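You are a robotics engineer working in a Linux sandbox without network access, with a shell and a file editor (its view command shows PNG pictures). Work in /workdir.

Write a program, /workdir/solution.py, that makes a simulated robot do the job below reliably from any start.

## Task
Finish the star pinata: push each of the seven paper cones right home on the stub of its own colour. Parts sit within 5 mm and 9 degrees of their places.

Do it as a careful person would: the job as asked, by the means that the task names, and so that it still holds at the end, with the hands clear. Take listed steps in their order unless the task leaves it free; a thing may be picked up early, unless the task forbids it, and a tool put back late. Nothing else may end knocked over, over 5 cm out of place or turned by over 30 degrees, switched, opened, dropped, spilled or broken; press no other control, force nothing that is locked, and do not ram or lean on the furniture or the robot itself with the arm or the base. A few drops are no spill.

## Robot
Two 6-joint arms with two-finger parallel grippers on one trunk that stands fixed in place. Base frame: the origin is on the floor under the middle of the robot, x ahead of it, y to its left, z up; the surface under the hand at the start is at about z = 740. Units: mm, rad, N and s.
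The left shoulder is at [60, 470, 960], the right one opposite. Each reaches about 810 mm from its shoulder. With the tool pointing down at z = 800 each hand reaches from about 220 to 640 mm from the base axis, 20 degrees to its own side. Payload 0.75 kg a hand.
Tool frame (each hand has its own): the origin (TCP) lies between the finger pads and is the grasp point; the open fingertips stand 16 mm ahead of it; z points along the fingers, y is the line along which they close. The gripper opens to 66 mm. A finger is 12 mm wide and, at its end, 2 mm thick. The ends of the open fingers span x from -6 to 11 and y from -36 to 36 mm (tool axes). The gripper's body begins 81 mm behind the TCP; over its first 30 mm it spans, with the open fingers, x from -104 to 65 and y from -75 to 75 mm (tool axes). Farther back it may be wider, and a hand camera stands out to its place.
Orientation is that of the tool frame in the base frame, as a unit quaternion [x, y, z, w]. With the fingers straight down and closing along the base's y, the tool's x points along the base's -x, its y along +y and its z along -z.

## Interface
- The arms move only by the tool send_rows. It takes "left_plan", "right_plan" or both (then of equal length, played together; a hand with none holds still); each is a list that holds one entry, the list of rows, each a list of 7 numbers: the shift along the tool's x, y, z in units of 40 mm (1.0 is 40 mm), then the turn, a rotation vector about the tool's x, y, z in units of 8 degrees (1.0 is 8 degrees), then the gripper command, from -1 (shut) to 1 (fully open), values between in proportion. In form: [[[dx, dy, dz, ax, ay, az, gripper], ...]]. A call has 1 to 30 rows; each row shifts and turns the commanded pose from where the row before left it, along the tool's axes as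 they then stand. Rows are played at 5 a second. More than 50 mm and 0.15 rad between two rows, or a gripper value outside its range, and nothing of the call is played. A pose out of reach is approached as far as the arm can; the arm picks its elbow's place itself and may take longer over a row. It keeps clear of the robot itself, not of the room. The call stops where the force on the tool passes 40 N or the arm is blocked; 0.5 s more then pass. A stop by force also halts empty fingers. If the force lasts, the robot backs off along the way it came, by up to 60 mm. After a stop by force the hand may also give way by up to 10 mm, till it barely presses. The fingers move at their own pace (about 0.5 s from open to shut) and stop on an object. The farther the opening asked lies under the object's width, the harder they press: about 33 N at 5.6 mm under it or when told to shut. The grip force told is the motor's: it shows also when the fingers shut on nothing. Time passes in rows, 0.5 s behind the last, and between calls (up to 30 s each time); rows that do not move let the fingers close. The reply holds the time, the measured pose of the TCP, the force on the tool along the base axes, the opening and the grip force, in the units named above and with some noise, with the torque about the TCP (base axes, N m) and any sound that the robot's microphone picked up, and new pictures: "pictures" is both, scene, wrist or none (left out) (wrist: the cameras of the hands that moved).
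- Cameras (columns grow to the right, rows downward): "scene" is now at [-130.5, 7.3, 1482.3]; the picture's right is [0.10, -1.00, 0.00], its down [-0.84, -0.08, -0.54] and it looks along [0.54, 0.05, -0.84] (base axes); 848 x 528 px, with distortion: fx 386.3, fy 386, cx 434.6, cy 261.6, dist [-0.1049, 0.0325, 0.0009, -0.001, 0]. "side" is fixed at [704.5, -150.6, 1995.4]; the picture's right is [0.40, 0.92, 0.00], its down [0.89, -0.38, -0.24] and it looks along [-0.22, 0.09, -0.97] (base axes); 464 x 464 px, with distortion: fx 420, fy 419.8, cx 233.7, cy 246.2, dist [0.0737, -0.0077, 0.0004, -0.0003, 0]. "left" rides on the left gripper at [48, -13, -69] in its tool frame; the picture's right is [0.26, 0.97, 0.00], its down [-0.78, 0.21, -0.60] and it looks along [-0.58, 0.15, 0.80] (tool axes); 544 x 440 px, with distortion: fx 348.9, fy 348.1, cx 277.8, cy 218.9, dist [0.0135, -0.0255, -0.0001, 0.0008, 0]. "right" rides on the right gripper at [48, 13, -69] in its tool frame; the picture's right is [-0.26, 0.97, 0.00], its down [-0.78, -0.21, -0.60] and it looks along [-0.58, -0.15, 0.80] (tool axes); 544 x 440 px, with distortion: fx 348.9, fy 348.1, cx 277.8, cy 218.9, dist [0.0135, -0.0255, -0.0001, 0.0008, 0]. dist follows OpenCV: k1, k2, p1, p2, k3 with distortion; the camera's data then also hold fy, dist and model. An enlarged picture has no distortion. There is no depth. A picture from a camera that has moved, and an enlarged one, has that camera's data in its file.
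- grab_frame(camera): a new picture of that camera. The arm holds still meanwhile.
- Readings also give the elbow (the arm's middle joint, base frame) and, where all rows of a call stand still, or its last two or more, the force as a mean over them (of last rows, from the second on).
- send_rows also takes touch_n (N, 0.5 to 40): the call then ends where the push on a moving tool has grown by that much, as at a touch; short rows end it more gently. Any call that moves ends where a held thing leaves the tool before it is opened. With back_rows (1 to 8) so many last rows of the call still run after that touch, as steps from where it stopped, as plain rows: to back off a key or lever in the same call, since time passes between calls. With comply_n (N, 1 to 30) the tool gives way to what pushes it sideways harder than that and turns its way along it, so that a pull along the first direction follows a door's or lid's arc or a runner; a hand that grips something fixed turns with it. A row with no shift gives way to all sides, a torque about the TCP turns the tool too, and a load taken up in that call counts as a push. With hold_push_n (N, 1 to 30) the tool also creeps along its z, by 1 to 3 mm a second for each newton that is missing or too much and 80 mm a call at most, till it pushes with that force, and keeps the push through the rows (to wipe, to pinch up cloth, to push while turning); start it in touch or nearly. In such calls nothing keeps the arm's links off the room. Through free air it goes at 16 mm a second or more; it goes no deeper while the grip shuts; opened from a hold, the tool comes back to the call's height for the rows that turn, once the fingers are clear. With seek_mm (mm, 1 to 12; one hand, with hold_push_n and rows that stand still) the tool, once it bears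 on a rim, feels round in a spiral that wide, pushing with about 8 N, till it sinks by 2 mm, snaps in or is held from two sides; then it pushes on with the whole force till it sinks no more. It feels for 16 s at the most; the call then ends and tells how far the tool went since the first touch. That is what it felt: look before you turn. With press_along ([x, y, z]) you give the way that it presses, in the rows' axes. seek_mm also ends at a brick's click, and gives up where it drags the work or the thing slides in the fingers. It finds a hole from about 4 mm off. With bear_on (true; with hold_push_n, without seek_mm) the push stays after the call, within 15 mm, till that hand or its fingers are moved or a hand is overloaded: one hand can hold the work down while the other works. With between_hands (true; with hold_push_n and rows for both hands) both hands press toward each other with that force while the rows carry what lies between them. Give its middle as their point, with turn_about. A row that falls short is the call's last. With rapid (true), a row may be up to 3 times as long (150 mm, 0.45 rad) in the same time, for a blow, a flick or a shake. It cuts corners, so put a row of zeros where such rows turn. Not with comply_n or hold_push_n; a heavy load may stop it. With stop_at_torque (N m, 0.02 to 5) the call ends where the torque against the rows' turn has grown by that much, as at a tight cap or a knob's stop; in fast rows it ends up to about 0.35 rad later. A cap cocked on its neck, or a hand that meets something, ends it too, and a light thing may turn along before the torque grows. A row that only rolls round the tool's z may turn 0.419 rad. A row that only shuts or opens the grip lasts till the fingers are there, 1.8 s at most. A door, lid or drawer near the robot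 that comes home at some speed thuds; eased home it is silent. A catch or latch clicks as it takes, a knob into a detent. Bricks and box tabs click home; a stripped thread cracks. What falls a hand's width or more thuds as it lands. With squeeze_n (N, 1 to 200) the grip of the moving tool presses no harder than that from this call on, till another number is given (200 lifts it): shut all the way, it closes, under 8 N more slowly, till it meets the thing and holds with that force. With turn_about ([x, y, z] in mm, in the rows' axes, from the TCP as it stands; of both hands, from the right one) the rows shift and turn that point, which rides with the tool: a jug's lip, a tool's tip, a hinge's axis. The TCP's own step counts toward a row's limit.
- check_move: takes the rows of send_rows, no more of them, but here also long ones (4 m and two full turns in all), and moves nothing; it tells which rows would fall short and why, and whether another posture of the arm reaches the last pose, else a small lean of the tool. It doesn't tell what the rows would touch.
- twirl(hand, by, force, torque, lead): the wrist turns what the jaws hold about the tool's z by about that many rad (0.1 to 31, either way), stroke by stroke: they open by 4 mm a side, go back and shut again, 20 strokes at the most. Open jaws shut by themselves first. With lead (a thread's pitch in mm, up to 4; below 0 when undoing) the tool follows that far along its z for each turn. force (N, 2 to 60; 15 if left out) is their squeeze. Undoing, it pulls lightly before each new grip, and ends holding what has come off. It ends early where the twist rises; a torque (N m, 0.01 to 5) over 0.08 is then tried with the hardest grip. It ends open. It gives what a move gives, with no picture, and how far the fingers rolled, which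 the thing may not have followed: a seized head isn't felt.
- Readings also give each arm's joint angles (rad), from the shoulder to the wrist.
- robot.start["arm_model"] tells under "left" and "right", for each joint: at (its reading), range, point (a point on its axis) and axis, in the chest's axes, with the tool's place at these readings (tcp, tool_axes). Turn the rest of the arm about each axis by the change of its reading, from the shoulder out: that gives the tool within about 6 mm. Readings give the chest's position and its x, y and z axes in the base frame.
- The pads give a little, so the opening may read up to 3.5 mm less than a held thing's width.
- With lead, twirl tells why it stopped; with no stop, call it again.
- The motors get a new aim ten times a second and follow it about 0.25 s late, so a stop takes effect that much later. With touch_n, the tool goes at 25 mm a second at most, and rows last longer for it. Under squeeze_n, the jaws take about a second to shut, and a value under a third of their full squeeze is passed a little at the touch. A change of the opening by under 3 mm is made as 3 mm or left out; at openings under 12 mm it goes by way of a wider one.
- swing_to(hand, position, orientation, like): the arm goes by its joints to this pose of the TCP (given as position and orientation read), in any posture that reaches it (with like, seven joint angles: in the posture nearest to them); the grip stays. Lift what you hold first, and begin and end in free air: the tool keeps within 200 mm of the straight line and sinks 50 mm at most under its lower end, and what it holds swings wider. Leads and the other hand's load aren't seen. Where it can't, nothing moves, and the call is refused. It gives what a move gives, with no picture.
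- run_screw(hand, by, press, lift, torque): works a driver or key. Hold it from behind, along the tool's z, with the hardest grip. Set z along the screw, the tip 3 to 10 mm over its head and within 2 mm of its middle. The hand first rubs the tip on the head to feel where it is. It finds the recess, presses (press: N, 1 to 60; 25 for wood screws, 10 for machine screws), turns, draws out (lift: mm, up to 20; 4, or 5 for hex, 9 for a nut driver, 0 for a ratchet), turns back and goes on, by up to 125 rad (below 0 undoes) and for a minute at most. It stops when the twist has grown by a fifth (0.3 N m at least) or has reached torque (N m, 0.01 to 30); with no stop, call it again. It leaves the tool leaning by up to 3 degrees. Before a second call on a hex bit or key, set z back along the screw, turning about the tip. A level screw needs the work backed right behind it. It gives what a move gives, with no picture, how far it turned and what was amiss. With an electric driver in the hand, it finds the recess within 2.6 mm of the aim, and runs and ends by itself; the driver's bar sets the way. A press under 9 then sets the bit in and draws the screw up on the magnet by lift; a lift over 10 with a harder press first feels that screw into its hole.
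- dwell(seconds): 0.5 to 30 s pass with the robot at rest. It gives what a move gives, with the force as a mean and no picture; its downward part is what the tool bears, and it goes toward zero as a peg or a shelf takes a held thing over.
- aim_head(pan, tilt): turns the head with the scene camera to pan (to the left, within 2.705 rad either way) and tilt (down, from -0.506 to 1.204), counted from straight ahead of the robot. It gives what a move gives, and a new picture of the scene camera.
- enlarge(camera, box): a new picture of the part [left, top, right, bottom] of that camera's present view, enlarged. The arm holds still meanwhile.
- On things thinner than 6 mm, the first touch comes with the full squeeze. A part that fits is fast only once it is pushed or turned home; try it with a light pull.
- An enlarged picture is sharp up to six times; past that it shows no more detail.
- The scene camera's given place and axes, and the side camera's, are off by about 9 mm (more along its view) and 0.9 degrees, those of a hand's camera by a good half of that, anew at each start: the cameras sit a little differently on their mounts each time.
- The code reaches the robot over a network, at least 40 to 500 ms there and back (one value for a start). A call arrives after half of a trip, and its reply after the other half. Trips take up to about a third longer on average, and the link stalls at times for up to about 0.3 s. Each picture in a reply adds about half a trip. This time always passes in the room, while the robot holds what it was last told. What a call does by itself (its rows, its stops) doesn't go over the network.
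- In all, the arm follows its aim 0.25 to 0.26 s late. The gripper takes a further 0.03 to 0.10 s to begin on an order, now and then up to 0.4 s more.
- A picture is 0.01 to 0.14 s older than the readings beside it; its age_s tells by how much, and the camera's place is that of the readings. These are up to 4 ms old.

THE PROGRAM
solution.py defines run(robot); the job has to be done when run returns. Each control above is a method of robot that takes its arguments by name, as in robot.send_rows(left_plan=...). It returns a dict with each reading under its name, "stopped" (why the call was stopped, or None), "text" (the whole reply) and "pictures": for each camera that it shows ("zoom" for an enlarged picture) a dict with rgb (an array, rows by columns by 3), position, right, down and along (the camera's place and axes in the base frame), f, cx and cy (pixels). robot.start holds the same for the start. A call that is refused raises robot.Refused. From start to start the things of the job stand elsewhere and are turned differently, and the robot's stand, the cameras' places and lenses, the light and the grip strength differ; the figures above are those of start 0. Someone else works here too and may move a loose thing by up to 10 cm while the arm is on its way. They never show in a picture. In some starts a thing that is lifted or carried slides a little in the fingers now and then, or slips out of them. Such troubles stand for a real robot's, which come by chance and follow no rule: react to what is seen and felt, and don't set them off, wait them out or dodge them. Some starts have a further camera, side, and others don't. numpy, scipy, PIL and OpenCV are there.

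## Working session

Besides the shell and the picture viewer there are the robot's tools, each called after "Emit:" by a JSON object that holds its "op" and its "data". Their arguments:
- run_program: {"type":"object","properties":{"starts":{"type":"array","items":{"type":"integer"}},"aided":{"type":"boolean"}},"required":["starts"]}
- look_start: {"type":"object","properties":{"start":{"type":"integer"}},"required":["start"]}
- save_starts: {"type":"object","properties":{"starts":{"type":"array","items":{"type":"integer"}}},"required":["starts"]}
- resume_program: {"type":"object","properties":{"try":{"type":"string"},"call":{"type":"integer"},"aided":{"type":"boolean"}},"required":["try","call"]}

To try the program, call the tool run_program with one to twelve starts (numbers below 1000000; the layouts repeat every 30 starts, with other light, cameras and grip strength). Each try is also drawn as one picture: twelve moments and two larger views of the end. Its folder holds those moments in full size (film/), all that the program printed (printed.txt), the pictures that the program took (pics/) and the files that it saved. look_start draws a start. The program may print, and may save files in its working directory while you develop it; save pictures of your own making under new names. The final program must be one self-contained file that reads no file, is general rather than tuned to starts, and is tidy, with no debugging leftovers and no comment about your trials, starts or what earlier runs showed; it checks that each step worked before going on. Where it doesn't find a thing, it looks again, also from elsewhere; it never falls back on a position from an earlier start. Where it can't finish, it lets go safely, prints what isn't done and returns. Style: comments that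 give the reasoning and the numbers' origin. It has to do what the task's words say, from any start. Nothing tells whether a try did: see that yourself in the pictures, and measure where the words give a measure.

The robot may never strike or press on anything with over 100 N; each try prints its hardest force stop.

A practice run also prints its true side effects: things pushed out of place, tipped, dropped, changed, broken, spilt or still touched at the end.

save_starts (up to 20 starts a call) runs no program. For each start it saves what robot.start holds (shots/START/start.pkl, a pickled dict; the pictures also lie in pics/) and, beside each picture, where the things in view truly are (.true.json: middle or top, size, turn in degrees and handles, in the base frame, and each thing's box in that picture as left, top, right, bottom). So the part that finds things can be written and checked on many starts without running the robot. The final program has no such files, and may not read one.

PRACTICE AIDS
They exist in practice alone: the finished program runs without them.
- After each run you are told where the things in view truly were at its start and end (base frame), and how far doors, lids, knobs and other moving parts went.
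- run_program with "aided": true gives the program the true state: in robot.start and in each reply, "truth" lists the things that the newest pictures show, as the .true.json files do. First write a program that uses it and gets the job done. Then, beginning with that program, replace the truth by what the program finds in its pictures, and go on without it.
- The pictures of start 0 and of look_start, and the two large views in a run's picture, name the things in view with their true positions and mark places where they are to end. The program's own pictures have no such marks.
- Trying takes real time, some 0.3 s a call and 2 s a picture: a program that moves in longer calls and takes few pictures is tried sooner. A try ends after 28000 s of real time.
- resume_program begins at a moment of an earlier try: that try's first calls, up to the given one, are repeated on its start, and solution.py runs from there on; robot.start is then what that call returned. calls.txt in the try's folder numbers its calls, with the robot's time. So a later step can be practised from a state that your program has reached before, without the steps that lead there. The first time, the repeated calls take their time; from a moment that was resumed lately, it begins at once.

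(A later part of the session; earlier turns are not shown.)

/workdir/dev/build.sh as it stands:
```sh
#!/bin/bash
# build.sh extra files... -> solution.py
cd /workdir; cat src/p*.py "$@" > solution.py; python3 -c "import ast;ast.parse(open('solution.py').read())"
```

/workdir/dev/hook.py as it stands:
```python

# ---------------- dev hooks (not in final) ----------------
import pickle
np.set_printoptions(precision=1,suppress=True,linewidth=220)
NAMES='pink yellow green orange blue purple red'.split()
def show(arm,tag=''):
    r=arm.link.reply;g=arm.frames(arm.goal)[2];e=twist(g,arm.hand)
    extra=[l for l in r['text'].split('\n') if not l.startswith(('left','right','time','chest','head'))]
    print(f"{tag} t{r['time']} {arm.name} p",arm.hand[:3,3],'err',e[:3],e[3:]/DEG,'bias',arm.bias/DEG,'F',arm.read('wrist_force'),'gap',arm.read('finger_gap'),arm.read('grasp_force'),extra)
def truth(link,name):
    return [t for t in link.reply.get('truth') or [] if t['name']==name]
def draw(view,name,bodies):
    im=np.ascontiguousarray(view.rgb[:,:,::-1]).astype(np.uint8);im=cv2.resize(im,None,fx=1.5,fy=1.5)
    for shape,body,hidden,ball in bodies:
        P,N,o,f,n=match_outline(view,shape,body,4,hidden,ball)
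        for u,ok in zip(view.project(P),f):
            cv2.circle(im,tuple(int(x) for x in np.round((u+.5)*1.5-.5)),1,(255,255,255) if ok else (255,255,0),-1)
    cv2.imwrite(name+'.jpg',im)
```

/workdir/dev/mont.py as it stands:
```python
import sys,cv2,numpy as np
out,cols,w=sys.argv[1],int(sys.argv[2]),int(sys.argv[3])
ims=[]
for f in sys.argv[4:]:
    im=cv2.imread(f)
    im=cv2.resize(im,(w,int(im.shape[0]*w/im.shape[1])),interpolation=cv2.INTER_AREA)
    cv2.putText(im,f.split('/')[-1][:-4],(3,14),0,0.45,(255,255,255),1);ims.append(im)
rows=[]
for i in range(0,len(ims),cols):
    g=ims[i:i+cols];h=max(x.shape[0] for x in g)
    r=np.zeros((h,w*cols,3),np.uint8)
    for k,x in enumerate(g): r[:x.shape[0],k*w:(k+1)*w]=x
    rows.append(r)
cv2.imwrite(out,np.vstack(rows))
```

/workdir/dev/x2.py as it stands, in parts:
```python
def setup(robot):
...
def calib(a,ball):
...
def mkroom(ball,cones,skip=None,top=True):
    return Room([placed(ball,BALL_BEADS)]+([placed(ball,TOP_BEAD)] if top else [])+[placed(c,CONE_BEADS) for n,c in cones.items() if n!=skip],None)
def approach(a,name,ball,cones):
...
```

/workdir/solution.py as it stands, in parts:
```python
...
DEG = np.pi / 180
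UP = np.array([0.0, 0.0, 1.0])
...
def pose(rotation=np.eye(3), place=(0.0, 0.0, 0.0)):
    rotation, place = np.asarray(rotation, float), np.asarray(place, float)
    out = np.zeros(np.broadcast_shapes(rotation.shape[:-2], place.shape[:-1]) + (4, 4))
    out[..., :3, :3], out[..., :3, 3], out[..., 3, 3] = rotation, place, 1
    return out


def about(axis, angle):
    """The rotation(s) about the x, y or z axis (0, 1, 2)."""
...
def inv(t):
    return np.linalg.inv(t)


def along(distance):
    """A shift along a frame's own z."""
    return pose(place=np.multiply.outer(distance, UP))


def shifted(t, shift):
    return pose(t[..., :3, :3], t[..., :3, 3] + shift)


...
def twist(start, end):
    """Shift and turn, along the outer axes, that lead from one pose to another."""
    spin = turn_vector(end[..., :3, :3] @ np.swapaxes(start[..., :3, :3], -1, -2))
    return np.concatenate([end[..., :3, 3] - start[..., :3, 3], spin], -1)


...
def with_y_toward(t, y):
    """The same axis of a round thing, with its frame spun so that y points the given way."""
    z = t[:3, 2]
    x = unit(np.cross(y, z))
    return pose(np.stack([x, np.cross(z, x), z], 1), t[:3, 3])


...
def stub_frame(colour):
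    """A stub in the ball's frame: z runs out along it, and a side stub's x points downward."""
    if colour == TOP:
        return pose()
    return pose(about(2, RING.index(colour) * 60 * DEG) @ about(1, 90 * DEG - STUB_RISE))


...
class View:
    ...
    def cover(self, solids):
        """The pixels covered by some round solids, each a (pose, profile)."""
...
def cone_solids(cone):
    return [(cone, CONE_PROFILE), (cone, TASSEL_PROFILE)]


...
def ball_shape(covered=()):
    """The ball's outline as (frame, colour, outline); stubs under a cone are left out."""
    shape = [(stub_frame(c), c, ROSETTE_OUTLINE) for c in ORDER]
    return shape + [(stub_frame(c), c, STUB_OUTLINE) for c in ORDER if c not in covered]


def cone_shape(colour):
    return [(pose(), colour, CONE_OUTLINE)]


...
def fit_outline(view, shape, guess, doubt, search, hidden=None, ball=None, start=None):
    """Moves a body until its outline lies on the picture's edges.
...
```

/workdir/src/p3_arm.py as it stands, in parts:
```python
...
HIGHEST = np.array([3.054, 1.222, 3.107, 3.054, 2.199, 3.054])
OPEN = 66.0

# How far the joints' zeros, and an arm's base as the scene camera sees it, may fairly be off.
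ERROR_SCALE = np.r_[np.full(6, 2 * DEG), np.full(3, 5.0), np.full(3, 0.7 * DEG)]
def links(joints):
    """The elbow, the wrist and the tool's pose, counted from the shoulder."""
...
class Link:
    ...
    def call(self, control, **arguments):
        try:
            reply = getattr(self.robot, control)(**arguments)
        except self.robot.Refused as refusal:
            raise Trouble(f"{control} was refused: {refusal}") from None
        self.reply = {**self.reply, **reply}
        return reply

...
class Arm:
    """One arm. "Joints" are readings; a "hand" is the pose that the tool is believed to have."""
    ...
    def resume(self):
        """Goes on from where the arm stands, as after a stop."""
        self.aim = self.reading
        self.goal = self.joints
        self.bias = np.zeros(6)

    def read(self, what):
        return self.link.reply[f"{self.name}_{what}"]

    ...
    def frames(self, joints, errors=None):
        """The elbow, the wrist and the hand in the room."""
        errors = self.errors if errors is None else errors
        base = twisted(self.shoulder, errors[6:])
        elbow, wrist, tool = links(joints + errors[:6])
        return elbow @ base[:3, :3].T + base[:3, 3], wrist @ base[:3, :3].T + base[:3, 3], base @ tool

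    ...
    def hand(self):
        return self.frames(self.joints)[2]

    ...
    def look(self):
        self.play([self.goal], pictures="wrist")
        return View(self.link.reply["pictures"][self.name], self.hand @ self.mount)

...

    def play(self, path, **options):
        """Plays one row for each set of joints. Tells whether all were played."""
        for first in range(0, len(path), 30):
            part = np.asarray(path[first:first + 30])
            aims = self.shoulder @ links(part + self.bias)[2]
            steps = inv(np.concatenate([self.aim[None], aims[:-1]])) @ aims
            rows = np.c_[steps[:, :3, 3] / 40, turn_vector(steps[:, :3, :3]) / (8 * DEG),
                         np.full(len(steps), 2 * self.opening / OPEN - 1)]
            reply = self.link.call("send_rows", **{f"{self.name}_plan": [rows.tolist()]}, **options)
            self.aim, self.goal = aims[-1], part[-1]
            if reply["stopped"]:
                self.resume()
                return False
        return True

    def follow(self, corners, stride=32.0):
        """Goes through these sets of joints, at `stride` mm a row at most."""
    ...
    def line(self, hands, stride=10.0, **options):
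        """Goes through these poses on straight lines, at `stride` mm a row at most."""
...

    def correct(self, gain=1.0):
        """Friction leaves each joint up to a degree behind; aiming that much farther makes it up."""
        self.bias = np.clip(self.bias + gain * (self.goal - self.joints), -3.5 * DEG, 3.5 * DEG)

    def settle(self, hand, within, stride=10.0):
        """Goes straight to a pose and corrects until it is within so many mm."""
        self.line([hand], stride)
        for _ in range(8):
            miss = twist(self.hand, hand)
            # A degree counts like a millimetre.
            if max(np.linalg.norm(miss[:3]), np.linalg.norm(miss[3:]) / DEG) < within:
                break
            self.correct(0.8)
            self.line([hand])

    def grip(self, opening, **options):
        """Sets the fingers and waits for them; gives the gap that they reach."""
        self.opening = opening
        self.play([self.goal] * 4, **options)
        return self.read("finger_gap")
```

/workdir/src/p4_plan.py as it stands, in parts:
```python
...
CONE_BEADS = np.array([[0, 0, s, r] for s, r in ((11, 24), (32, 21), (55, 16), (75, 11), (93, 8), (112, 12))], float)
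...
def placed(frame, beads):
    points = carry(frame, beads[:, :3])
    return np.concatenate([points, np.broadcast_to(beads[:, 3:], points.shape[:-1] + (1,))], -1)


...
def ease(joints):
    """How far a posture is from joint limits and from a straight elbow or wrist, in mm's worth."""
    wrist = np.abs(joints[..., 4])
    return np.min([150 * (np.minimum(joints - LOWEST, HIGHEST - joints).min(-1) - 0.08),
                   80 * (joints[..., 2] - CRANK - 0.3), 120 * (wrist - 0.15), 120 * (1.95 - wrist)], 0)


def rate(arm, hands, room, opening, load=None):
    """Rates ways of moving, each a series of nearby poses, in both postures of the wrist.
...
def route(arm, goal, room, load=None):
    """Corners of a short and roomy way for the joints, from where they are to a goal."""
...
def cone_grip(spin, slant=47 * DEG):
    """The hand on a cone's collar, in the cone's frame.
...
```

```bash
cd /workdir && cut -c1-200 runs/010_start0/printed.txt | head -34; python3 dev/mont.py pics/m.png 3 544 runs/010_start0/{calleft0,red0,red1,red2,red3,held11}.jpg
```

```text
left shift [-4.  -2.5 12. ]
right shift [-3.6  0.6  6.8]
view 5.034444808959961 0.5837173579109063 [ 0.6 -6.   5.8] [-0.6 -1.9 -1.5]
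errors [ 0.4  0.4 -0.4 -0.4  1.6 -0.8] [ 1.5 -1.6  1.9] [0. 0. 0.]
view 0 0.577490774907749 [0.1 1.  1.7] [ 0.2 -0.5 -0.2]
errors [ 0.4  0.2 -0.2 -0.5  1.3 -0.8] [ 1.4 -2.2  2.6] [0.1 0.2 0.1]
view 0 0.6352941176470588 [ 0.9 -1.7 -0.2] [-0.5  0.6 -0.3]
errors [ 0.4  0.1 -0.5 -0.4  1.4 -0.8] [ 0.1 -1.5  2.2] [0.4 0.3 0.1]
best 24.908009839624924 50.0 [-1.1  0.9  1.4  0.8  1.3 -2.4]
hover t36.9 left p [318.1  65.6 901. ] err [  1.7   0.5 -10.3] [1.4 0.3 0.1] bias [0. 0. 0. 0. 0. 0.] F [4.0, -8.8, -0.4] gap 66.0 0.1 []
cone 0.9304347826086956 [-0.4  1.9 -1.1] [ 0.3 -0.3 -0. ]
go t42.8 left p [329.4  82.7 790.5] err [0.5 0.3 0.3] [ 0.1 -0.3 -0.1] bias [-0.2  0.1 -0.1 -0.2 -0.   0. ] F [-2.1, 6.4, 1.6] gap 66.0 0.1 []
cone 1.0 [-1.5  0.1  0.6] [ 0.8 -0.6  0. ]
go t49.2 left p [346.5 106.  775.3] err [-0.2  0.5 -0.4] [ 0.1  0.1 -0.2] bias [-0.1 -1.8  0.8 -0.2 -0.5 -0. ] F [1.6, -6.3, -2.6] gap 66.0 0.0 []
cone 0.9823008849557522 [-0.3 -0.2 -0. ] [ 1.1 -0.6 -0. ]
go t61.2 left p [361.9 126.6 759.6] err [-0.6  2.2 -1.1] [0.6 0.2 0.2] bias [-0.3  0.2  0.3 -0.1  0.1 -0.2] F [-2.0, 5.7, 2.3] gap 66.0 0.0 []
cone 0.9655172413793104 [-0.3 -0.2 -0.4] [ 1.2 -0.8  0. ]
sq3 t65.7 left p [361.9 126.5 759.4] err [-0.6  2.1 -1.3] [0.7 0.1 0.1] bias [-0.3  0.2  0.3 -0.1  0.1 -0.2] F [-0.9, 4.9, 1.8] gap 43.2 4.1 []
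sq3 t67.4 left p [361.9 126.3 759.4] err [-0.6  1.9 -1.3] [0.6 0.  0.2] bias [-0.3  0.2  0.3 -0.1  0.1 -0.2] F [-0.9, 4.5, 2.3] gap 43.2 3.8 []
sq5 t69.1 left p [361.9 126.2 759.4] err [-0.6  1.8 -1.3] [0.6 0.  0.2] bias [-0.3  0.2  0.3 -0.1  0.1 -0.2] F [-1.5, 3.9, 2.7] gap 43.2 4.4 []
sq5 t70.8 left p [361.9 126.  759.6] err [-0.6  1.6 -1.1] [0.6 0.1 0.2] bias [-0.3  0.2  0.3 -0.1  0.1 -0.2] F [-1.8, 4.0, 1.9] gap 43.2 4.5 []
cone 0.8505747126436781 [-2.3  1.3  0.1] [ 0.7 -0.5 -0. ] [{'name': 'paper cone', 'centre': [387.0, -481.0, 801.0], 'size': [45.0, 45.0, 121.0], 'yaw': 62.0, 'tilt': 0, 'foot_top_z': [740.0, 861.0]}, 
sq7 t74.0 left p [361.9 125.9 759.5] err [-0.6  1.5 -1.2] [0.6 0.1 0.2] bias [-0.3  0.2  0.3 -0.1  0.1 -0.2] F [-1.0, 2.4, 1.4] gap 43.2 4.5 []
sq7 t75.7 left p [361.9 125.8 759.5] err [-0.6  1.4 -1.2] [0.6 0.1 0.2] bias [-0.3  0.2  0.3 -0.1  0.1 -0.2] F [-1.4, 3.0, -0.1] gap 43.2 4.7 []
sq9 t77.5 left p [361.8 125.7 759.2] err [-0.7  1.3 -1.5] [0.6 0.1 0.2] bias [-0.3  0.2  0.3 -0.1  0.1 -0.2] F [0.3, 0.8, 1.3] gap 42.7 8.1 []
sq9 t79.2 left p [361.8 125.6 759.2] err [-0.7  1.2 -1.5] [0.6 0.1 0.2] bias [-0.3  0.2  0.3 -0.1  0.1 -0.2] F [-0.3, 0.1, 2.7] gap 42.7 8.4 []
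sq11 t80.9 left p [361.9 125.6 759.2] err [-0.6  1.2 -1.5] [0.5 0.2 0.1] bias [-0.3  0.2  0.3 -0.1  0.1 -0.2] F [-1.0, -1.7, 2.7] gap 42.7 10.2 []
sq11 t82.6 left p [361.9 125.6 759.2] err [-0.6  1.2 -1.5] [0.5 0.2 0.1] bias [-0.3  0.2  0.3 -0.1  0.1 -0.2] F [0.4, -1.3, 2.5] gap 42.7 9.3 []
cone 0.896551724137931 [-2.3  1.  -0.3] [ 0.6 -0.5 -0. ] [{'name': 'paper cone', 'centre': [387.0, -481.0, 801.0], 'size': [45.0, 45.0, 121.0], 'yaw': 62.0, 'tilt': 0, 'foot_top_z': [740.0, 861.0]}, {
sq13 t85.7 left p [361.9 125.6 759.2] err [-0.6  1.2 -1.5] [0.5 0.2 0.1] bias [-0.3  0.2  0.3 -0.1  0.1 -0.2] F [1.5, -3.3, 3.4] gap 42.5 12.7 []
sq13 t87.5 left p [361.9 125.6 759.2] err [-0.6  1.2 -1.5] [0.5 0.2 0.1] bias [-0.3  0.2  0.3 -0.1  0.1 -0.2] F [0.9, -3.3, 2.5] gap 42.5 12.7 []
sq15 t89.2 left p [361.9 125.6 759.2] err [-0.6  1.2 -1.5] [0.5 0.2 0.1] bias [-0.3  0.2  0.3 -0.1  0.1 -0.2] F [0.6, -1.7, 2.2] gap 42.5 12.2 []
sq15 t90.9 left p [361.9 125.6 759.2] err [-0.6  1.2 -1.5] [0.6 0.1 0. ] bias [-0.3  0.2  0.3 -0.1  0.1 -0.2] F [0.6, -2.0, 2.4] gap 42.5 12.6 []
sq17 t92.6 left p [361.9 125.7 759.2] err [-0.6  1.3 -1.5] [0.6 0.1 0. ] bias [-0.3  0.2  0.3 -0.1  0.1 -0.2] F [0.1, 2.1, 1.0] gap 42.2 16.4 []
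```

View /workdir/pics/m.png

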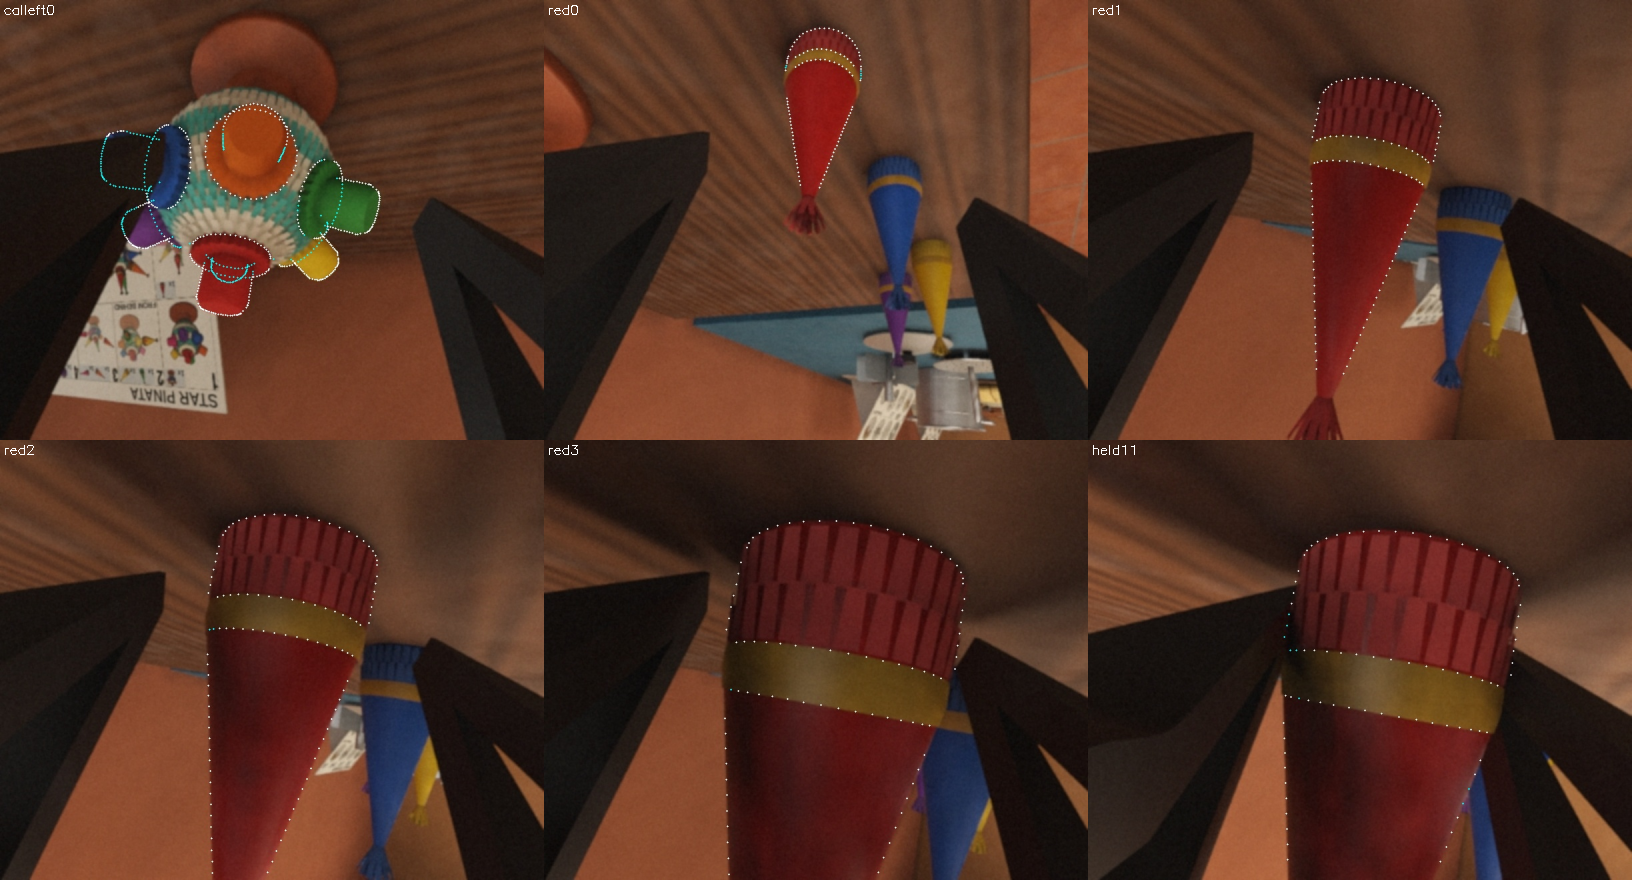

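```bash
cd /workdir
python3 - <<'EOF'
s=open('src/p3_arm.py').read()
s=s.replace('''OPEN = 66.0
''','''OPEN = 66.0
FRICTION = np.array([0.12, 0.55, 0.33, 0.15, 0.2, 0.2]) * DEG   # the least that each joint trails by
''')
s=s.replace('''        self.bias = np.zeros(6)
''','''        self.bias = np.zeros(6)
        self.slack = np.zeros(6)
''')
s=s.replace('''            aims = self.shoulder @ links(part + self.bias)[2]
''','''            leads = [self.take_up(step) for step in np.diff(np.vstack([self.goal, part]), axis=0)]
            aims = self.shoulder @ links(part + leads + self.bias)[2]
''')
s=s.replace('''    def play(self''','''    def take_up(self, step):
        """A joint that turns back stays put until its aim has crossed the friction: lead by that."""
        self.slack = np.clip(self.slack + 3 * step, -FRICTION, FRICTION)
        return self.slack

    def play(self''')
s=s.replace('''    def correct(self, gain=1.0):
        """Friction leaves each joint up to a degree behind; aiming that much farther makes it up."""
        self.bias = np.clip(self.bias + gain * (self.goal - self.joints), -3.5 * DEG, 3.5 * DEG)
''','''    def correct(self):
        """The soft joints come to rest short of their goal; aiming farther makes that up."""
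        miss = self.goal - self.joints
        self.take_up(miss)
        self.bias = np.clip(self.bias + 0.7 * miss, -3.5 * DEG, 3.5 * DEG)
''')
s=s.replace("self.correct(0.8)","self.correct()")
open('src/p3_arm.py','w').write(s)
EOF
cat >> dev/hook.py <<'EOF'
_correct=Arm.correct
def correct(self):
    if VERBOSE:print('   miss',(self.goal-self.joints)/DEG*10,twist(self.hand,self.frames(self.goal)[2])[:3],'bias',self.bias/DEG,'slack',self.slack/DEG)
    _correct(self)
Arm.correct=correct;VERBOSE=True
EOF
cat >> dev/x2.py <<'EOF'
def measure(a,name,tag,guess):
    v=a.look();g=a.hand@guess;C,sh=fit_outline(v,cone_shape(name),g,[5,5,5,8,8,8],5)
    held=with_y_toward(inv(a.hand)@C,[0,1,0]);d=twist(inv(cone_grip(0.)),held);print('held',sh,d[:3],d[3:]/DEG)
    return v,held
def seeball(a,name,tag,ball,held,doubt,search):
    v,held=measure(a,name,tag,held);C=a.hand@held
    hid=cv2.dilate(v.cover(cone_solids(C)),np.ones((9,9)))
    B,sh=fit_outline(v,ball_shape(),ball,doubt,search,hidden=hid,ball='self');d=twist(ball,B);print('ball',sh,d[:3],d[3:]/DEG)
    draw(v,tag,[(cone_shape(name),C,None,None),(ball_shape(),B,hid,B)])
    rel=inv(B@stub_frame(name))@C;print('   cone in stub',rel[:3,3],rel[:3,2]/DEG)
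    return B,held
EOF
cat > dev/x3.py <<'EOF'
def run(robot):
    link,L,R,ball,cones=setup(robot);a=L;calib(a,ball);name='red'
    c=approach(a,name,ball,cones)
    a.grip(0,squeeze_n=12);show(a,'grip')
    a.line([shifted(a.hand,150*UP)],15);show(a,'lift')
    v,held=measure(a,name,'h',inv(cone_grip(0.)));del cones[name]
    spins=np.arange(0,360,10)*DEG
    def H(ball,spin,s):return ball@stub_frame(name)@pose(about(2,spin))@along(s)@inv(held)
    seq=np.stack([H(ball,spins,s) for s in(150,113,90,68)],1)
    J,m=rate(a,seq,mkroom(ball,cones,top=False),45);m=m.min(-1)+20*np.minimum(ease(J).min(-1),60)/60;b,i=np.unravel_index(np.argmax(m),m.shape);print('best',m.max(),spins[i]/DEG,J[b,i,2]);sp=spins[i]
    a.follow(route(a,J[b,i,0],mkroom(ball,cones),placed(held,CONE_BEADS)));a.settle(H(ball,sp,150),2)
    ball,held=seeball(a,name,'i0',ball,held,[6,6,4,1,1,2],8)
    for k,s in enumerate((125,113,108)):
        a.settle(H(ball,sp,s),0.8,5);show(a,f's{s}')
        ball,held=seeball(a,name,f'i{k+1}',ball,held,[2,2,2,.5,.5,1],3)
    for s in (103,98,93,88,83,79,76,73,70,67,64,61,58,55,52):
        a.line([H(ball,sp,s)],3);rel=inv(ball@stub_frame(name))@a.hand@held;print('aim',s,'read',rel[:3,3]);show(a,'   ')
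        if s in(93,83,73,67,61,52):
            _,h2=seeball(a,name,f'p{s}',ball,held,[2,2,2,.5,.5,1],3);print([t for t in truth(link,'paper cone') if t['centre'][2]>900])
    a.line([H(ball,sp,66)],3);a.grip(60);show(a,'open')
    a.line([a.hand@along(-70)]);v=a.look()
    link.call('enlarge',camera='scene',box=[324,150,524,275])
EOF
dev/build.sh dev/hook.py dev/x2.py dev/x3.py
```

```text
(no output)
```

Emit:
{"op": "run_program", "data": {"starts": [3], "aided": true}}

```text
start 3: the program ran to its end; ended at 121 s after 82 calls; force stops 0; side effects: none; picture: runs/011_start3/film.png
truly, at the start (base frame, mm): pinata ball middle [407.0, 12.0, 849.0], turned 63.0 degrees; paper cone middle [376.0, -346.0, 801.0], turned -88.0 degrees; paper cone middle [330.0, 452.0, 801.0], turned 9.0 degrees; paper cone middle [371.0, -235.0, 801.0], turned 174.0 degrees; paper cone middle [540.0, -192.0, 801.0], turned -136.0 degrees; paper cone middle [267.0, 273.0, 801.0], turned -39.0 degrees; paper cone middle [366.0, 301.0, 801.0], turned -163.0 degrees; paper cone middle [269.0, 190.0, 801.0], turned -144.0 degrees
truly, at the end (base frame, mm): pinata ball middle [407.0, 12.0, 849.0], turned 63.0 degrees; paper cone middle [376.0, -346.0, 801.0], turned -88.0 degrees; paper cone middle [330.0, 452.0, 801.0], turned 9.0 degrees; paper cone middle [371.0, -235.0, 801.0], turned 174.0 degrees; paper cone middle [540.0, -192.0, 801.0], turned -136.0 degrees; paper cone middle [267.0, 273.0, 801.0], turned -39.0 degrees; paper cone middle [366.0, 301.0, 801.0], turned -163.0 degrees; paper cone middle [407.0, 13.0, 988.0], turned -47.0 degrees
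  cone in stub [ 1.6  1.3 79.8] [-3.6 -3.4 57.1]
[{'name': 'paper cone', 'centre': [404.0, 18.0, 999.0], 'size': [45.0, 45.0, 121.0], 'yaw': -48.0, 'tilt': 7, 'foot_top_z': [935.0, 1062.0]}]
aim 70 read [ 1.3  1.4 78.2]
    t105.1 left p [405.  12. 960.] err [ 0.5 -1.6  8.2] [-0.6 -0.4  0.1] bias [ 0.  -0.8  0.  -0.3  0.  -0. ] F [1.6, -0.3, 4.3] gap 42.9 12.1 []
aim 67 read [ 1.5  1.8 74.3]
    t106.1 left p [405.2  11.6 956.1] err [ 0.8 -1.9  7.3] [-0.6 -0.4  0.1] bias [ 0.  -0.8  0.  -0.3  0.  -0. ] F [2.5, -0.8, 4.2] gap 42.9 11.8 []
held 0.5263157894736842 [1.8 1.2 1.4] [ 1.2  1.3 -1.3]
ball 0.6216216216216216 [ 0.3  0.3 -0.4] [-0.2 -0.1 -0.1]
   cone in stub [ 0.8  0.9 73.7] [-0.8 -0.5 57.3]
[{'name': 'paper cone', 'centre': [405.0, 16.0, 993.0], 'size': [45.0, 45.0, 121.0], 'yaw': -48.0, 'tilt': 5, 'foot_top_z': [931.0, 1056.0]}]
aim 64 read [ 1.7  1.9 71. ]
    t108.3 left p [405.2  11.4 952.8] err [ 0.7 -2.1  6.9] [-0.6 -0.4  0.1] bias [ 0.  -0.8  0.  -0.3  0.  -0. ] F [2.1, -2.3, 4.5] gap 42.9 12.2 []
aim 61 read [ 1.7  1.9 68.8]
    t109.2 left p [405.3  11.4 950.6] err [ 0.8 -2.2  7.7] [-0.6 -0.3  0.2] bias [ 0.  -0.8  0.  -0.3  0.  -0. ] F [1.5, -0.7, 4.4] gap 42.9 11.8 []
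held 0.46938775510204084 [2.7 1.4 0.9] [ 1.7  6.9 -2.1]
ball 0.6545454545454545 [ 0.3  0.1 -0.8] [-0.1 -0.1 -0.1]
   cone in stub [-0.2  0.4 68.3] [ 3.4  3.2 57.1]
[{'name': 'paper cone', 'centre': [406.0, 13.0, 988.0], 'size': [45.0, 45.0, 121.0], 'yaw': -47.0, 'tilt': 1, 'foot_top_z': [927.0, 1049.0]}]
aim 58 read [ 2.   1.8 67.9]
    t111.3 left p [405.1  11.3 949.7] err [ 0.6 -2.2  9.9] [-0.9 -0.1  0.4] bias [ 0.  -0.8  0.  -0.3  0.  -0. ] F [0.5, 1.2, 6.4] gap 42.9 12.1 []
aim 55 read [ 2.3  2.8 66.9]
    t112.2 left p [405.8  10.7 948.7] err [ 1.3 -2.8 11.9] [-1.2 -0.2  0.4] bias [ 0.  -0.8  0.  -0.3  0.  -0. ] F [-0.6, 1.7, 7.6] gap 43.3 12.2 []
aim 52 read [ 2.6  3.1 65.8]
    t113.1 left p [405.9  10.3 947.5] err [ 1.5 -3.2 13.7] [-1.4 -0.2  0.3] bias [ 0.  -0.8  0.  -0.3  0.  -0. ] F [-0.3, 1.9, 9.1] gap 43.3 13.1 []
held 0.48936170212765956 [-0.6  1.4 -1. ] [ 2.   5.4 -2.4]
ball 0.5847457627118644 [ 0.3 -0.2 -1.5] [-0.1 -0.1 -0. ]
   cone in stub [ 1.2  2.  68.8] [ 1.4  2.4 57.2]
[{'name': 'paper cone', 'centre': [407.0, 12.0, 987.0], 'size': [45.0, 45.0, 121.0], 'yaw': -47.0, 'tilt': 0, 'foot_top_z': [926.0, 1047.0]}]
open t117.7 left p [404.3  12.5 947.4] err [-0.1 -1.1 -0.4] [0.3 0.4 0.1] bias [ 0.  -0.8  0.  -0.3  0.  -0. ] F [2.2, -2.4, -3.1] gap 59.9 0.0 []
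```

```bash
cd /workdir && cut -c1-200 runs/011_start3/printed.txt | sed -n 9,110p; python3 dev/mont.py pics/m.png 3 544 runs/011_start3/{i0,i2,i3,p93,p73,p52}.jpg $(ls runs/011_start3/pics/*left.png | tail -1) runs/011_start3/pics/*zoom.png
```

```text
best 11.85637253547548 180.0 [-0.7  0.8  1.6 -0.5  1.4  2.7]
hover t33.4 left p [344.3 190.1 908.6] err [-0.2  0.1 -2.7] [ 0.3  0.3 -0.1] bias [0. 0. 0. 0. 0. 0.] F [0.1, -1.0, 1.3] gap 65.9 0.0 []
cone 0.7777777777777778 [-1.  -1.2 -0.2] [-0.1 -0.9  0. ]
go t40.1 left p [322.9 189.  789.2] err [-0.6  0.1 -1.9] [0.1 0.2 0.1] bias [0. 0. 0. 0. 0. 0.] F [-4.7, 1.7, 2.9] gap 65.9 0.0 []
cone 0.6666666666666666 [-3.4 -0.3 -1.6] [-1. -2.  0.]
   miss [-0.3 -9.1  6.4  0.5 -2.9 -0.1] [-0.2  0.1  3.8] bias [0. 0. 0. 0. 0. 0.] slack [-0.1 -0.6  0.3 -0.1 -0.2  0.2]
go t43.6 left p [290.4 188.4 772.7] err [ 0.3 -0.2 -1.8] [0.1 0.1 0. ] bias [-0.  -0.6  0.4  0.  -0.2 -0. ] F [6.7, -5.0, -4.8] gap 65.9 0.2 []
cone 0.5478260869565217 [1.9 0.1 1.6] [-0.4 -1.   0. ]
   miss [ 1.  -1.1 -0.7 -2.4  1.4  2.4] [ 0.6 -0.7  1.3] bias [-0.  -0.6  0.4  0.  -0.2 -0. ] slack [-0.1 -0.6  0.3 -0.1 -0.2  0.2]
   miss [ 1.7 -0.4 -1.6 -0.7 -0.5 -0.1] [ 1.8 -0.4  0.4] bias [ 0.  -0.7  0.4 -0.1 -0.1  0.2] slack [ 0.1 -0.6  0.1 -0.1  0.2  0.2]
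go t47.9 left p [266.4 188.3 761. ] err [-0.6 -0.3 -0. ] [-0.3  0.2 -0.1] bias [ 0.2 -0.7  0.3 -0.2 -0.1  0.2] F [0.7, -0.6, -3.0] gap 65.9 0.1 []
cone 0.5319148936170213 [-0.1 -0.1  0.6] [-0.1  0.8 -0. ]
grip t52.0 left p [269.3 187.5 762.3] err [ 2.3 -1.1  1.4] [-0.5 -0.4  0.2] bias [ 0.2 -0.7  0.3 -0.2 -0.1  0.2] F [-0.8, 0.0, 0.4] gap 42.9 9.0 []
lift t55.0 left p [269.3 187.3 911.3] err [ 0.  -0.2 -1.1] [-0.2 -0.   0. ] bias [ 0.2 -0.7  0.3 -0.2 -0.1  0.2] F [0.1, -0.8, -3.3] gap 42.9 9.7 []
held 0.4742268041237113 [-0.4  1.3  3. ] [ 1.   2.2 -1.1]
best 27.89701273208 29.999999999999996 [-0.7  0.4  1.6 -0.9  0.7  1.4]
   miss [-1.8  1.7  0.1 -0.1  1.   2.3] [-1.6 -1.2 -1.8] bias [ 0.2 -0.7  0.3 -0.2 -0.1  0.2] slack [-0.1  0.6 -0.3 -0.1 -0.2 -0.2]
   miss [-0.8  1.1  1.3 -1.6 -0.1  0.3] [-1.  -0.6 -1.7] bias [ 0.  -0.6  0.3 -0.2 -0.1  0.3] slack [-0.1  0.6 -0.3 -0.1  0.1  0.2]
held 0.71875 [0.3 1.4 1.7] [ 0.8  1.1 -0.8]
ball 0.7 [-0.6 -1.2  0.3] [ 0.   0.  -0.1]
   cone in stub [ -2.4  -1.6 149.3] [-0.6 -0.7 57.3]
   miss [-0.7  1.6 -4.2  4.2  0.6 -8. ] [ 0.9 -0.8  0.5] bias [-0.  -0.5  0.4 -0.3 -0.1  0.3] slack [-0.1  0.6  0.3 -0.1 -0.2  0.2]
   miss [ 0.8 -0.2 -1.4 -4.1  1.3  5.4] [ 0.2 -0.5  1.7] bias [-0.1 -0.4  0.1 -0.  -0.  -0.2] slack [-0.1  0.6 -0.3  0.1 -0.  -0.2]
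   miss [ 0.9 -1.   4.  -5.  -4.1  4.5] [ 0.5  0.5 -0.6] bias [-0.  -0.4 -0.  -0.3  0.1  0.2] slack [ 0.1  0.5 -0.3 -0.1  0.2  0.2]
   miss [ 1.  -1.   0.8 -1.8  1.9  0.1] [-0.3  0.7  0.5] bias [ 0.  -0.5  0.3 -0.6 -0.2  0.5] slack [ 0.1  0.2  0.3 -0.1 -0.2  0.2]
   miss [-0.4 -1.2 -0.   0.8 -3.4 -0.9] [ 0.8 -0.3  1.4] bias [ 0.1 -0.6  0.3 -0.8 -0.1  0.5] slack [ 0.1 -0.1  0.3 -0.1  0.2  0.2]
   miss [ 0.1 -0.5 -0.7  0.3 -0.1  0.3] [ 0.3 -0.   1. ] bias [ 0.1 -0.7  0.3 -0.7 -0.3  0.4] slack [ 0.  -0.4  0.3  0.1 -0.2 -0.1]
   miss [-0.1 -1.2  0.1 -1.1  2.3 -0.1] [-1.1 -0.   1. ] bias [ 0.1 -0.7  0.3 -0.7 -0.3  0.4] slack [ 0.  -0.6  0.1  0.1 -0.2  0. ]
   miss [ 0.3 -0.5 -0.2  3.3  1.3 -1.6] [ 0.2  0.8 -0.1] bias [ 0.1 -0.8  0.3 -0.8 -0.2  0.4] slack [-0.  -0.6  0.1 -0.1  0.2 -0. ]
s125 t74.9 left p [ 403.6   13.4 1005.3] err [-0.8  0.7 -1.1] [ 0.3  0.2 -0.3] bias [ 0.1 -0.8  0.3 -0.5 -0.1  0.3] F [2.7, -2.7, -2.7] gap 42.5 9.4 []
held 0.711340206185567 [0.3 1.4 1.7] [ 0.8  1.1 -0.8]
ball 0.6521739130434783 [0.3 0.2 0.5] [-0.1  0.1 -0. ]
   cone in stub [  0.2  -1.4 123.7] [ 0.3  0.1 57.3]
   miss [ 0.6  4.7 -1.1  1.  -0.7  0.4] [ 1.3  0.  -3.9] bias [ 0.1 -0.8  0.3 -0.5 -0.1  0.3] slack [ 0.1  0.6  0.3 -0.1 -0.2  0.2]
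   miss [-1.9  1.4 -1.3  3.3 -0.9 -3.7] [-0.5 -1.1 -0.9] bias [ 0.2 -0.5  0.2 -0.5 -0.1  0.3] slack [ 0.1  0.5  0.   0.1 -0.2  0.2]
   miss [-0.7  0.  -1.1 -2.2  1.7  1.1] [-1.  -1.   0.9] bias [ 0.  -0.4  0.1 -0.2 -0.2  0.1] slack [-0.1  0.6 -0.3  0.1 -0.2 -0.2]
s113 t80.2 left p [404.7  12.9 994.4] err [-0.2 -0.2 -0.5] [0.2 0.4 0. ] bias [-0.  -0.4  0.  -0.4 -0.1  0.2] F [-5.2, 4.3, -0.6] gap 42.5 9.4 []
held 0.6185567010309279 [0.6 1.4 2.4] [ 1.5  2.7 -1.7]
ball 0.5269461077844312 [-0.2 -0.3 -0.3] [-0.1  0.1 -0.1]
   cone in stub [  0.6  -0.1 112.3] [ 1.   2.1 57.2]
   miss [ 1.5 -6.1  4.8 -5.9 -1.6  7.1] [-0.3  1.4  3.8] bias [-0.  -0.4  0.  -0.4 -0.1  0.2] slack [ 0.1 -0.6  0.3 -0.1 -0.2  0.2]
   miss [ 0.4 -2.5  1.3  0.  -0.2 -3. ] [-0.   0.7  1.6] bias [ 0.1 -0.8  0.4 -0.8 -0.2  0.7] slack [ 0.1 -0.6  0.3 -0.1 -0.2  0.2]
   miss [-0.8  0.4 -3.6  8.3  0.8 -5.4] [ 0.6 -0.2  0.6] bias [ 0.1 -1.   0.5 -0.8 -0.2  0.4] slack [ 0.1 -0.6  0.3 -0.1 -0.2 -0.2]
   miss [-1.1  0.1 -3.5  3.3 -0.  -2.1] [ 0.4 -1.1  1.8] bias [ 0.1 -1.   0.2 -0.2 -0.2  0.1] slack [-0.1 -0.4 -0.3  0.1  0.  -0.2]
   miss [-1.1  0.  -1.1 -0.1 -1.   1.4] [-0.2 -1.   0.8] bias [-0.  -1.  -0.   0.  -0.2 -0.1] slack [-0.1 -0.4 -0.3  0.1  0.  -0.2]
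   miss [ 0.4  0.8  0.7 -6.2  0.5 -2. ] [-0.4 -0.5 -0.2] bias [-0.1 -1.  -0.1 -0.  -0.2  0. ] slack [-0.1 -0.4 -0.3  0.1 -0.2  0.2]
   miss [ 0.5  0.9  1.9 -2.3 -1.2  7.6] [ 0.1  0.4 -1.8] bias [-0.1 -0.9 -0.1 -0.4 -0.2 -0.1] slack [-0.  -0.2 -0.1 -0.1 -0.  -0.2]
   miss [ 0.7  1.4 -0.6  4.7  4.5 -6.4] [-0.5  1.1 -2.1] bias [-0.  -0.8  0.1 -0.6 -0.3  0.4] slack [ 0.1  0.1  0.3 -0.1 -0.2  0.2]
s108 t90.4 left p [403.6  13.9 991.3] err [-0.8 -0.2  1.2] [-0.2  0.2 -0.1] bias [ 0.  -0.8  0.  -0.3  0.  -0. ] F [-0.3, -0.1, 0.6] gap 42.5 9.6 []
held 0.6288659793814433 [0.3 1.5 2.2] [ 1.1  1.8 -1.2]
ball 0.47752808988764045 [ 0.1 -0.  -0.1] [ 0.  -0.1  0.1]
   cone in stub [  0.4  -1.7 108.4] [-0.6 -0.6 57.3]
aim 103 read [ -0.5  -1.2 104.8]
    t92.6 left p [403.9  14.8 986.6] err [-0.7  1.1  1.8] [-0.1  0.3 -0. ] bias [ 0.  -0.8  0.  -0.3  0.  -0. ] F [-5.1, 5.0, -0.3] gap 42.5 9.7 []
aim 98 read [ -0.3   0.  102.1]
    t93.8 left p [404.7  14.  984. ] err [0.2 0.3 4.1] [-0.2  0.1 -0.1] bias [ 0.  -0.8  0.  -0.3  0.  -0. ] F [1.1, 0.4, 2.0] gap 42.5 10.4 []
aim 93 read [-0.1  0.2 97.5]
    t94.9 left p [404.7  13.7 979.3] err [0.2 0.1 4.5] [-0.2 -0.1 -0. ] bias [ 0.  -0.8  0.  -0.3  0.  -0. ] F [0.3, -0.9, 2.0] gap 42.5 10.4 []
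held 0.5876288659793815 [0.4 1.5 2.2] [ 1.1  1.9 -1.3]
ball 0.4845360824742268 [ 0.1  0.  -0.3] [-0.   0.  -0.2]
   cone in stub [ 0.  -0.1 97.3] [-0.   0.  57.3]
[{'name': 'paper cone', 'centre': [405.0, 16.0, 1017.0], 'size': [45.0, 45.0, 121.0], 'yaw': -48.0, 'tilt': 2, 'foot_top_z': [955.0, 1078.0]}]
aim 88 read [ 0.4  0.6 93.3]
    t97.2 left p [404.9  13.2 975.1] err [ 0.4 -0.4  5.3] [-0.3  0.  -0.1] bias [ 0.  -0.8  0.  -0.3  0.  -0. ] F [0.7, -0.6, 2.4] gap 42.5 10.0 []
aim 83 read [ 0.7  0.8 89.3]
    t98.8 left p [404.7  13.  971.1] err [ 0.2 -0.6  6.3] [-0.7 -0.4 -0.3] bias [ 0.  -0.8  0.  -0.3  0.  -0. ] F [2.7, -2.4, 2.7] gap 42.5 9.8 []
held 0.5638297872340425 [-0.1  1.5  2.6] [ 0.7 -2.  -0.7]
ball 0.524390243902439 [-0.  -0.  -0.2] [-0.   0.1 -0.2]
   cone in stub [ 1.2  0.9 89.3] [-3.2 -3.2 57.1]
[{'name': 'paper cone', 'centre': [404.0, 19.0, 1008.0], 'size': [45.0, 45.0, 121.0], 'yaw': -48.0, 'tilt': 6, 'foot_top_z': [945.0, 1071.0]}]
aim 79 read [ 1.1  1.1 85.3]
    t101.0 left p [404.8  12.3 967.1] err [ 0.3 -1.3  6.3] [-0.4 -0.4  0.3] bias [ 0.  -0.8  0.  -0.3  0.  -0. ] F [1.0, -1.9, 3.5] gap 42.5 10.2 []
aim 76 read [ 1.3  1.1 82.3]
    t102.0 left p [404.8  12.2 964.1] err [ 0.3 -1.4  6.2] [-0.5 -0.4 -0. ] bias [ 0.  -0.8  0.  -0.3  0.  -0. ] F [2.5, -2.6, 4.0] gap 42.9 11.8 []
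aim 73 read [ 1.4  1.4 79.7]
    t102.9 left p [404.9  11.9 961.5] err [ 0.4 -1.7  6.7] [-0.6 -0.5  0.2] bias [ 0.  -0.8  0.  -0.3  0.  -0. ] F [2.2, -1.1, 4.0] gap 42.9 11.8 []
held 0.5531914893617021 [0.2 1.4 2. ] [ 0.6 -2.6 -0.6]
ball 0.5354330708661418 [ 0.1  0.2 -0.3] [-0.1 -0.1 -0.1]
   cone in stub [ 1.6  1.3 79.8] [-3.6 -3.4 57.1]
[{'name': 'paper cone', 'centre': [404.0, 18.0, 999.0], 'size': [45.0, 45.0, 121.0], 'yaw': -48.0, 'tilt': 7, 'foot_top_z': [935.0, 1062.0]}]
aim 70 read [ 1.3  1.4 78.2]
    t105.1 left p [405.  12. 960.] err [ 0.5 -1.6  8.2] [-0.6 -0.4  0.1] bias [ 0.  -0.8  0.  -0.3  0.  -0. ] F [1.6, -0.3, 4.3] gap 42.9 12.1 []
aim 67 read [ 1.5  1.8 74.3]
    t106.1 left p [405.2  11.6 956.1] err [ 0.8 -1.9  7.3] [-0.6 -0.4  0.1] bias [ 0.  -0.8  0.  -0.3  0.  -0. ] F [2.5, -0.8, 4.2] gap 42.9 11.8 []
held 0.5263157894736842 [1.8 1.2 1.4] [ 1.2  1.3 -1.3]
ball 0.6216216216216216 [ 0.3  0.3 -0.4] [-0.2 -0.1 -0.1]
   cone in stub [ 0.8  0.9 73.7] [-0.8 -0.5 57.3]
[{'name': 'paper cone', 'centre': [405.0, 16.0, 993.0], 'size': [45.0, 45.0, 121.0], 'yaw': -48.0, 'tilt': 5, 'foot_top_z': [931.0, 1056.0]}]
aim 64 read [ 1.7  1.9 71. ]
    t108.3 left p [405.2  11.4 952.8] err [ 0.7 -2.1  6.9] [-0.6 -0.4  0.1] bias [ 0.  -0.8  0.  -0.3  0.  -0. ] F [2.1, -2.3, 4.5] gap 42.9 12.2 []
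aim 61 read [ 1.7  1.9 68.8]
    t109.2 left p [405.3  11.4 950.6] err [ 0.8 -2.2  7.7] [-0.6 -0.3  0.2] bias [ 0.  -0.8  0.  -0.3  0.  -0. ] F [1.5, -0.7, 4.4] gap 42.9 11.8 []
held 0.46938775510204084 [2.7 1.4 0.9] [ 1.7  6.9 -2.1]
ball 0.6545454545454545 [ 0.3  0.1 -0.8] [-0.1 -0.1 -0.1]
   cone in stub [-0.2  0.4 68.3] [ 3.4  3.2 57.1]
[{'name': 'paper cone', 'centre': [406.0, 13.0, 988.0], 'size': [45.0, 45.0, 121.0], 'yaw': -47.0, 'tilt': 1, 'foot_top_z': [927.0, 1049.0]}]
aim 58 read [ 2.   1.8 67.9]
    t111.3 left p [405.1  11.3 949.7] err [ 0.6 -2.2  9.9] [-0.9 -0.1  0.4] bias [ 0.  -0.8  0.  -0.3  0.  -0. ] F [0.5, 1.2, 6.4] gap 42.9 12.1 []
aim 55 read [ 2.3  2.8 66.9]
    t112.2 left p [405.8  10.7 948.7] err [ 1.3 -2.8 11.9] [-1.2 -0.2  0.4] bias [ 0.  -0.8  0.  -0.3  0.  -0. ] F [-0.6, 1.7, 7.6] gap 43.3 12.2 []
aim 52 read [ 2.6  3.1 65.8]
    t113.1 left p [405.9  10.3 947.5] err [ 1.5 -3.2 13.7] [-1.4 -0.2  0.3] bias [ 0.  -0.8  0.  -0.3  0.  -0. ] F [-0.3, 1.9, 9.1] gap 43.3 13.1 []
```

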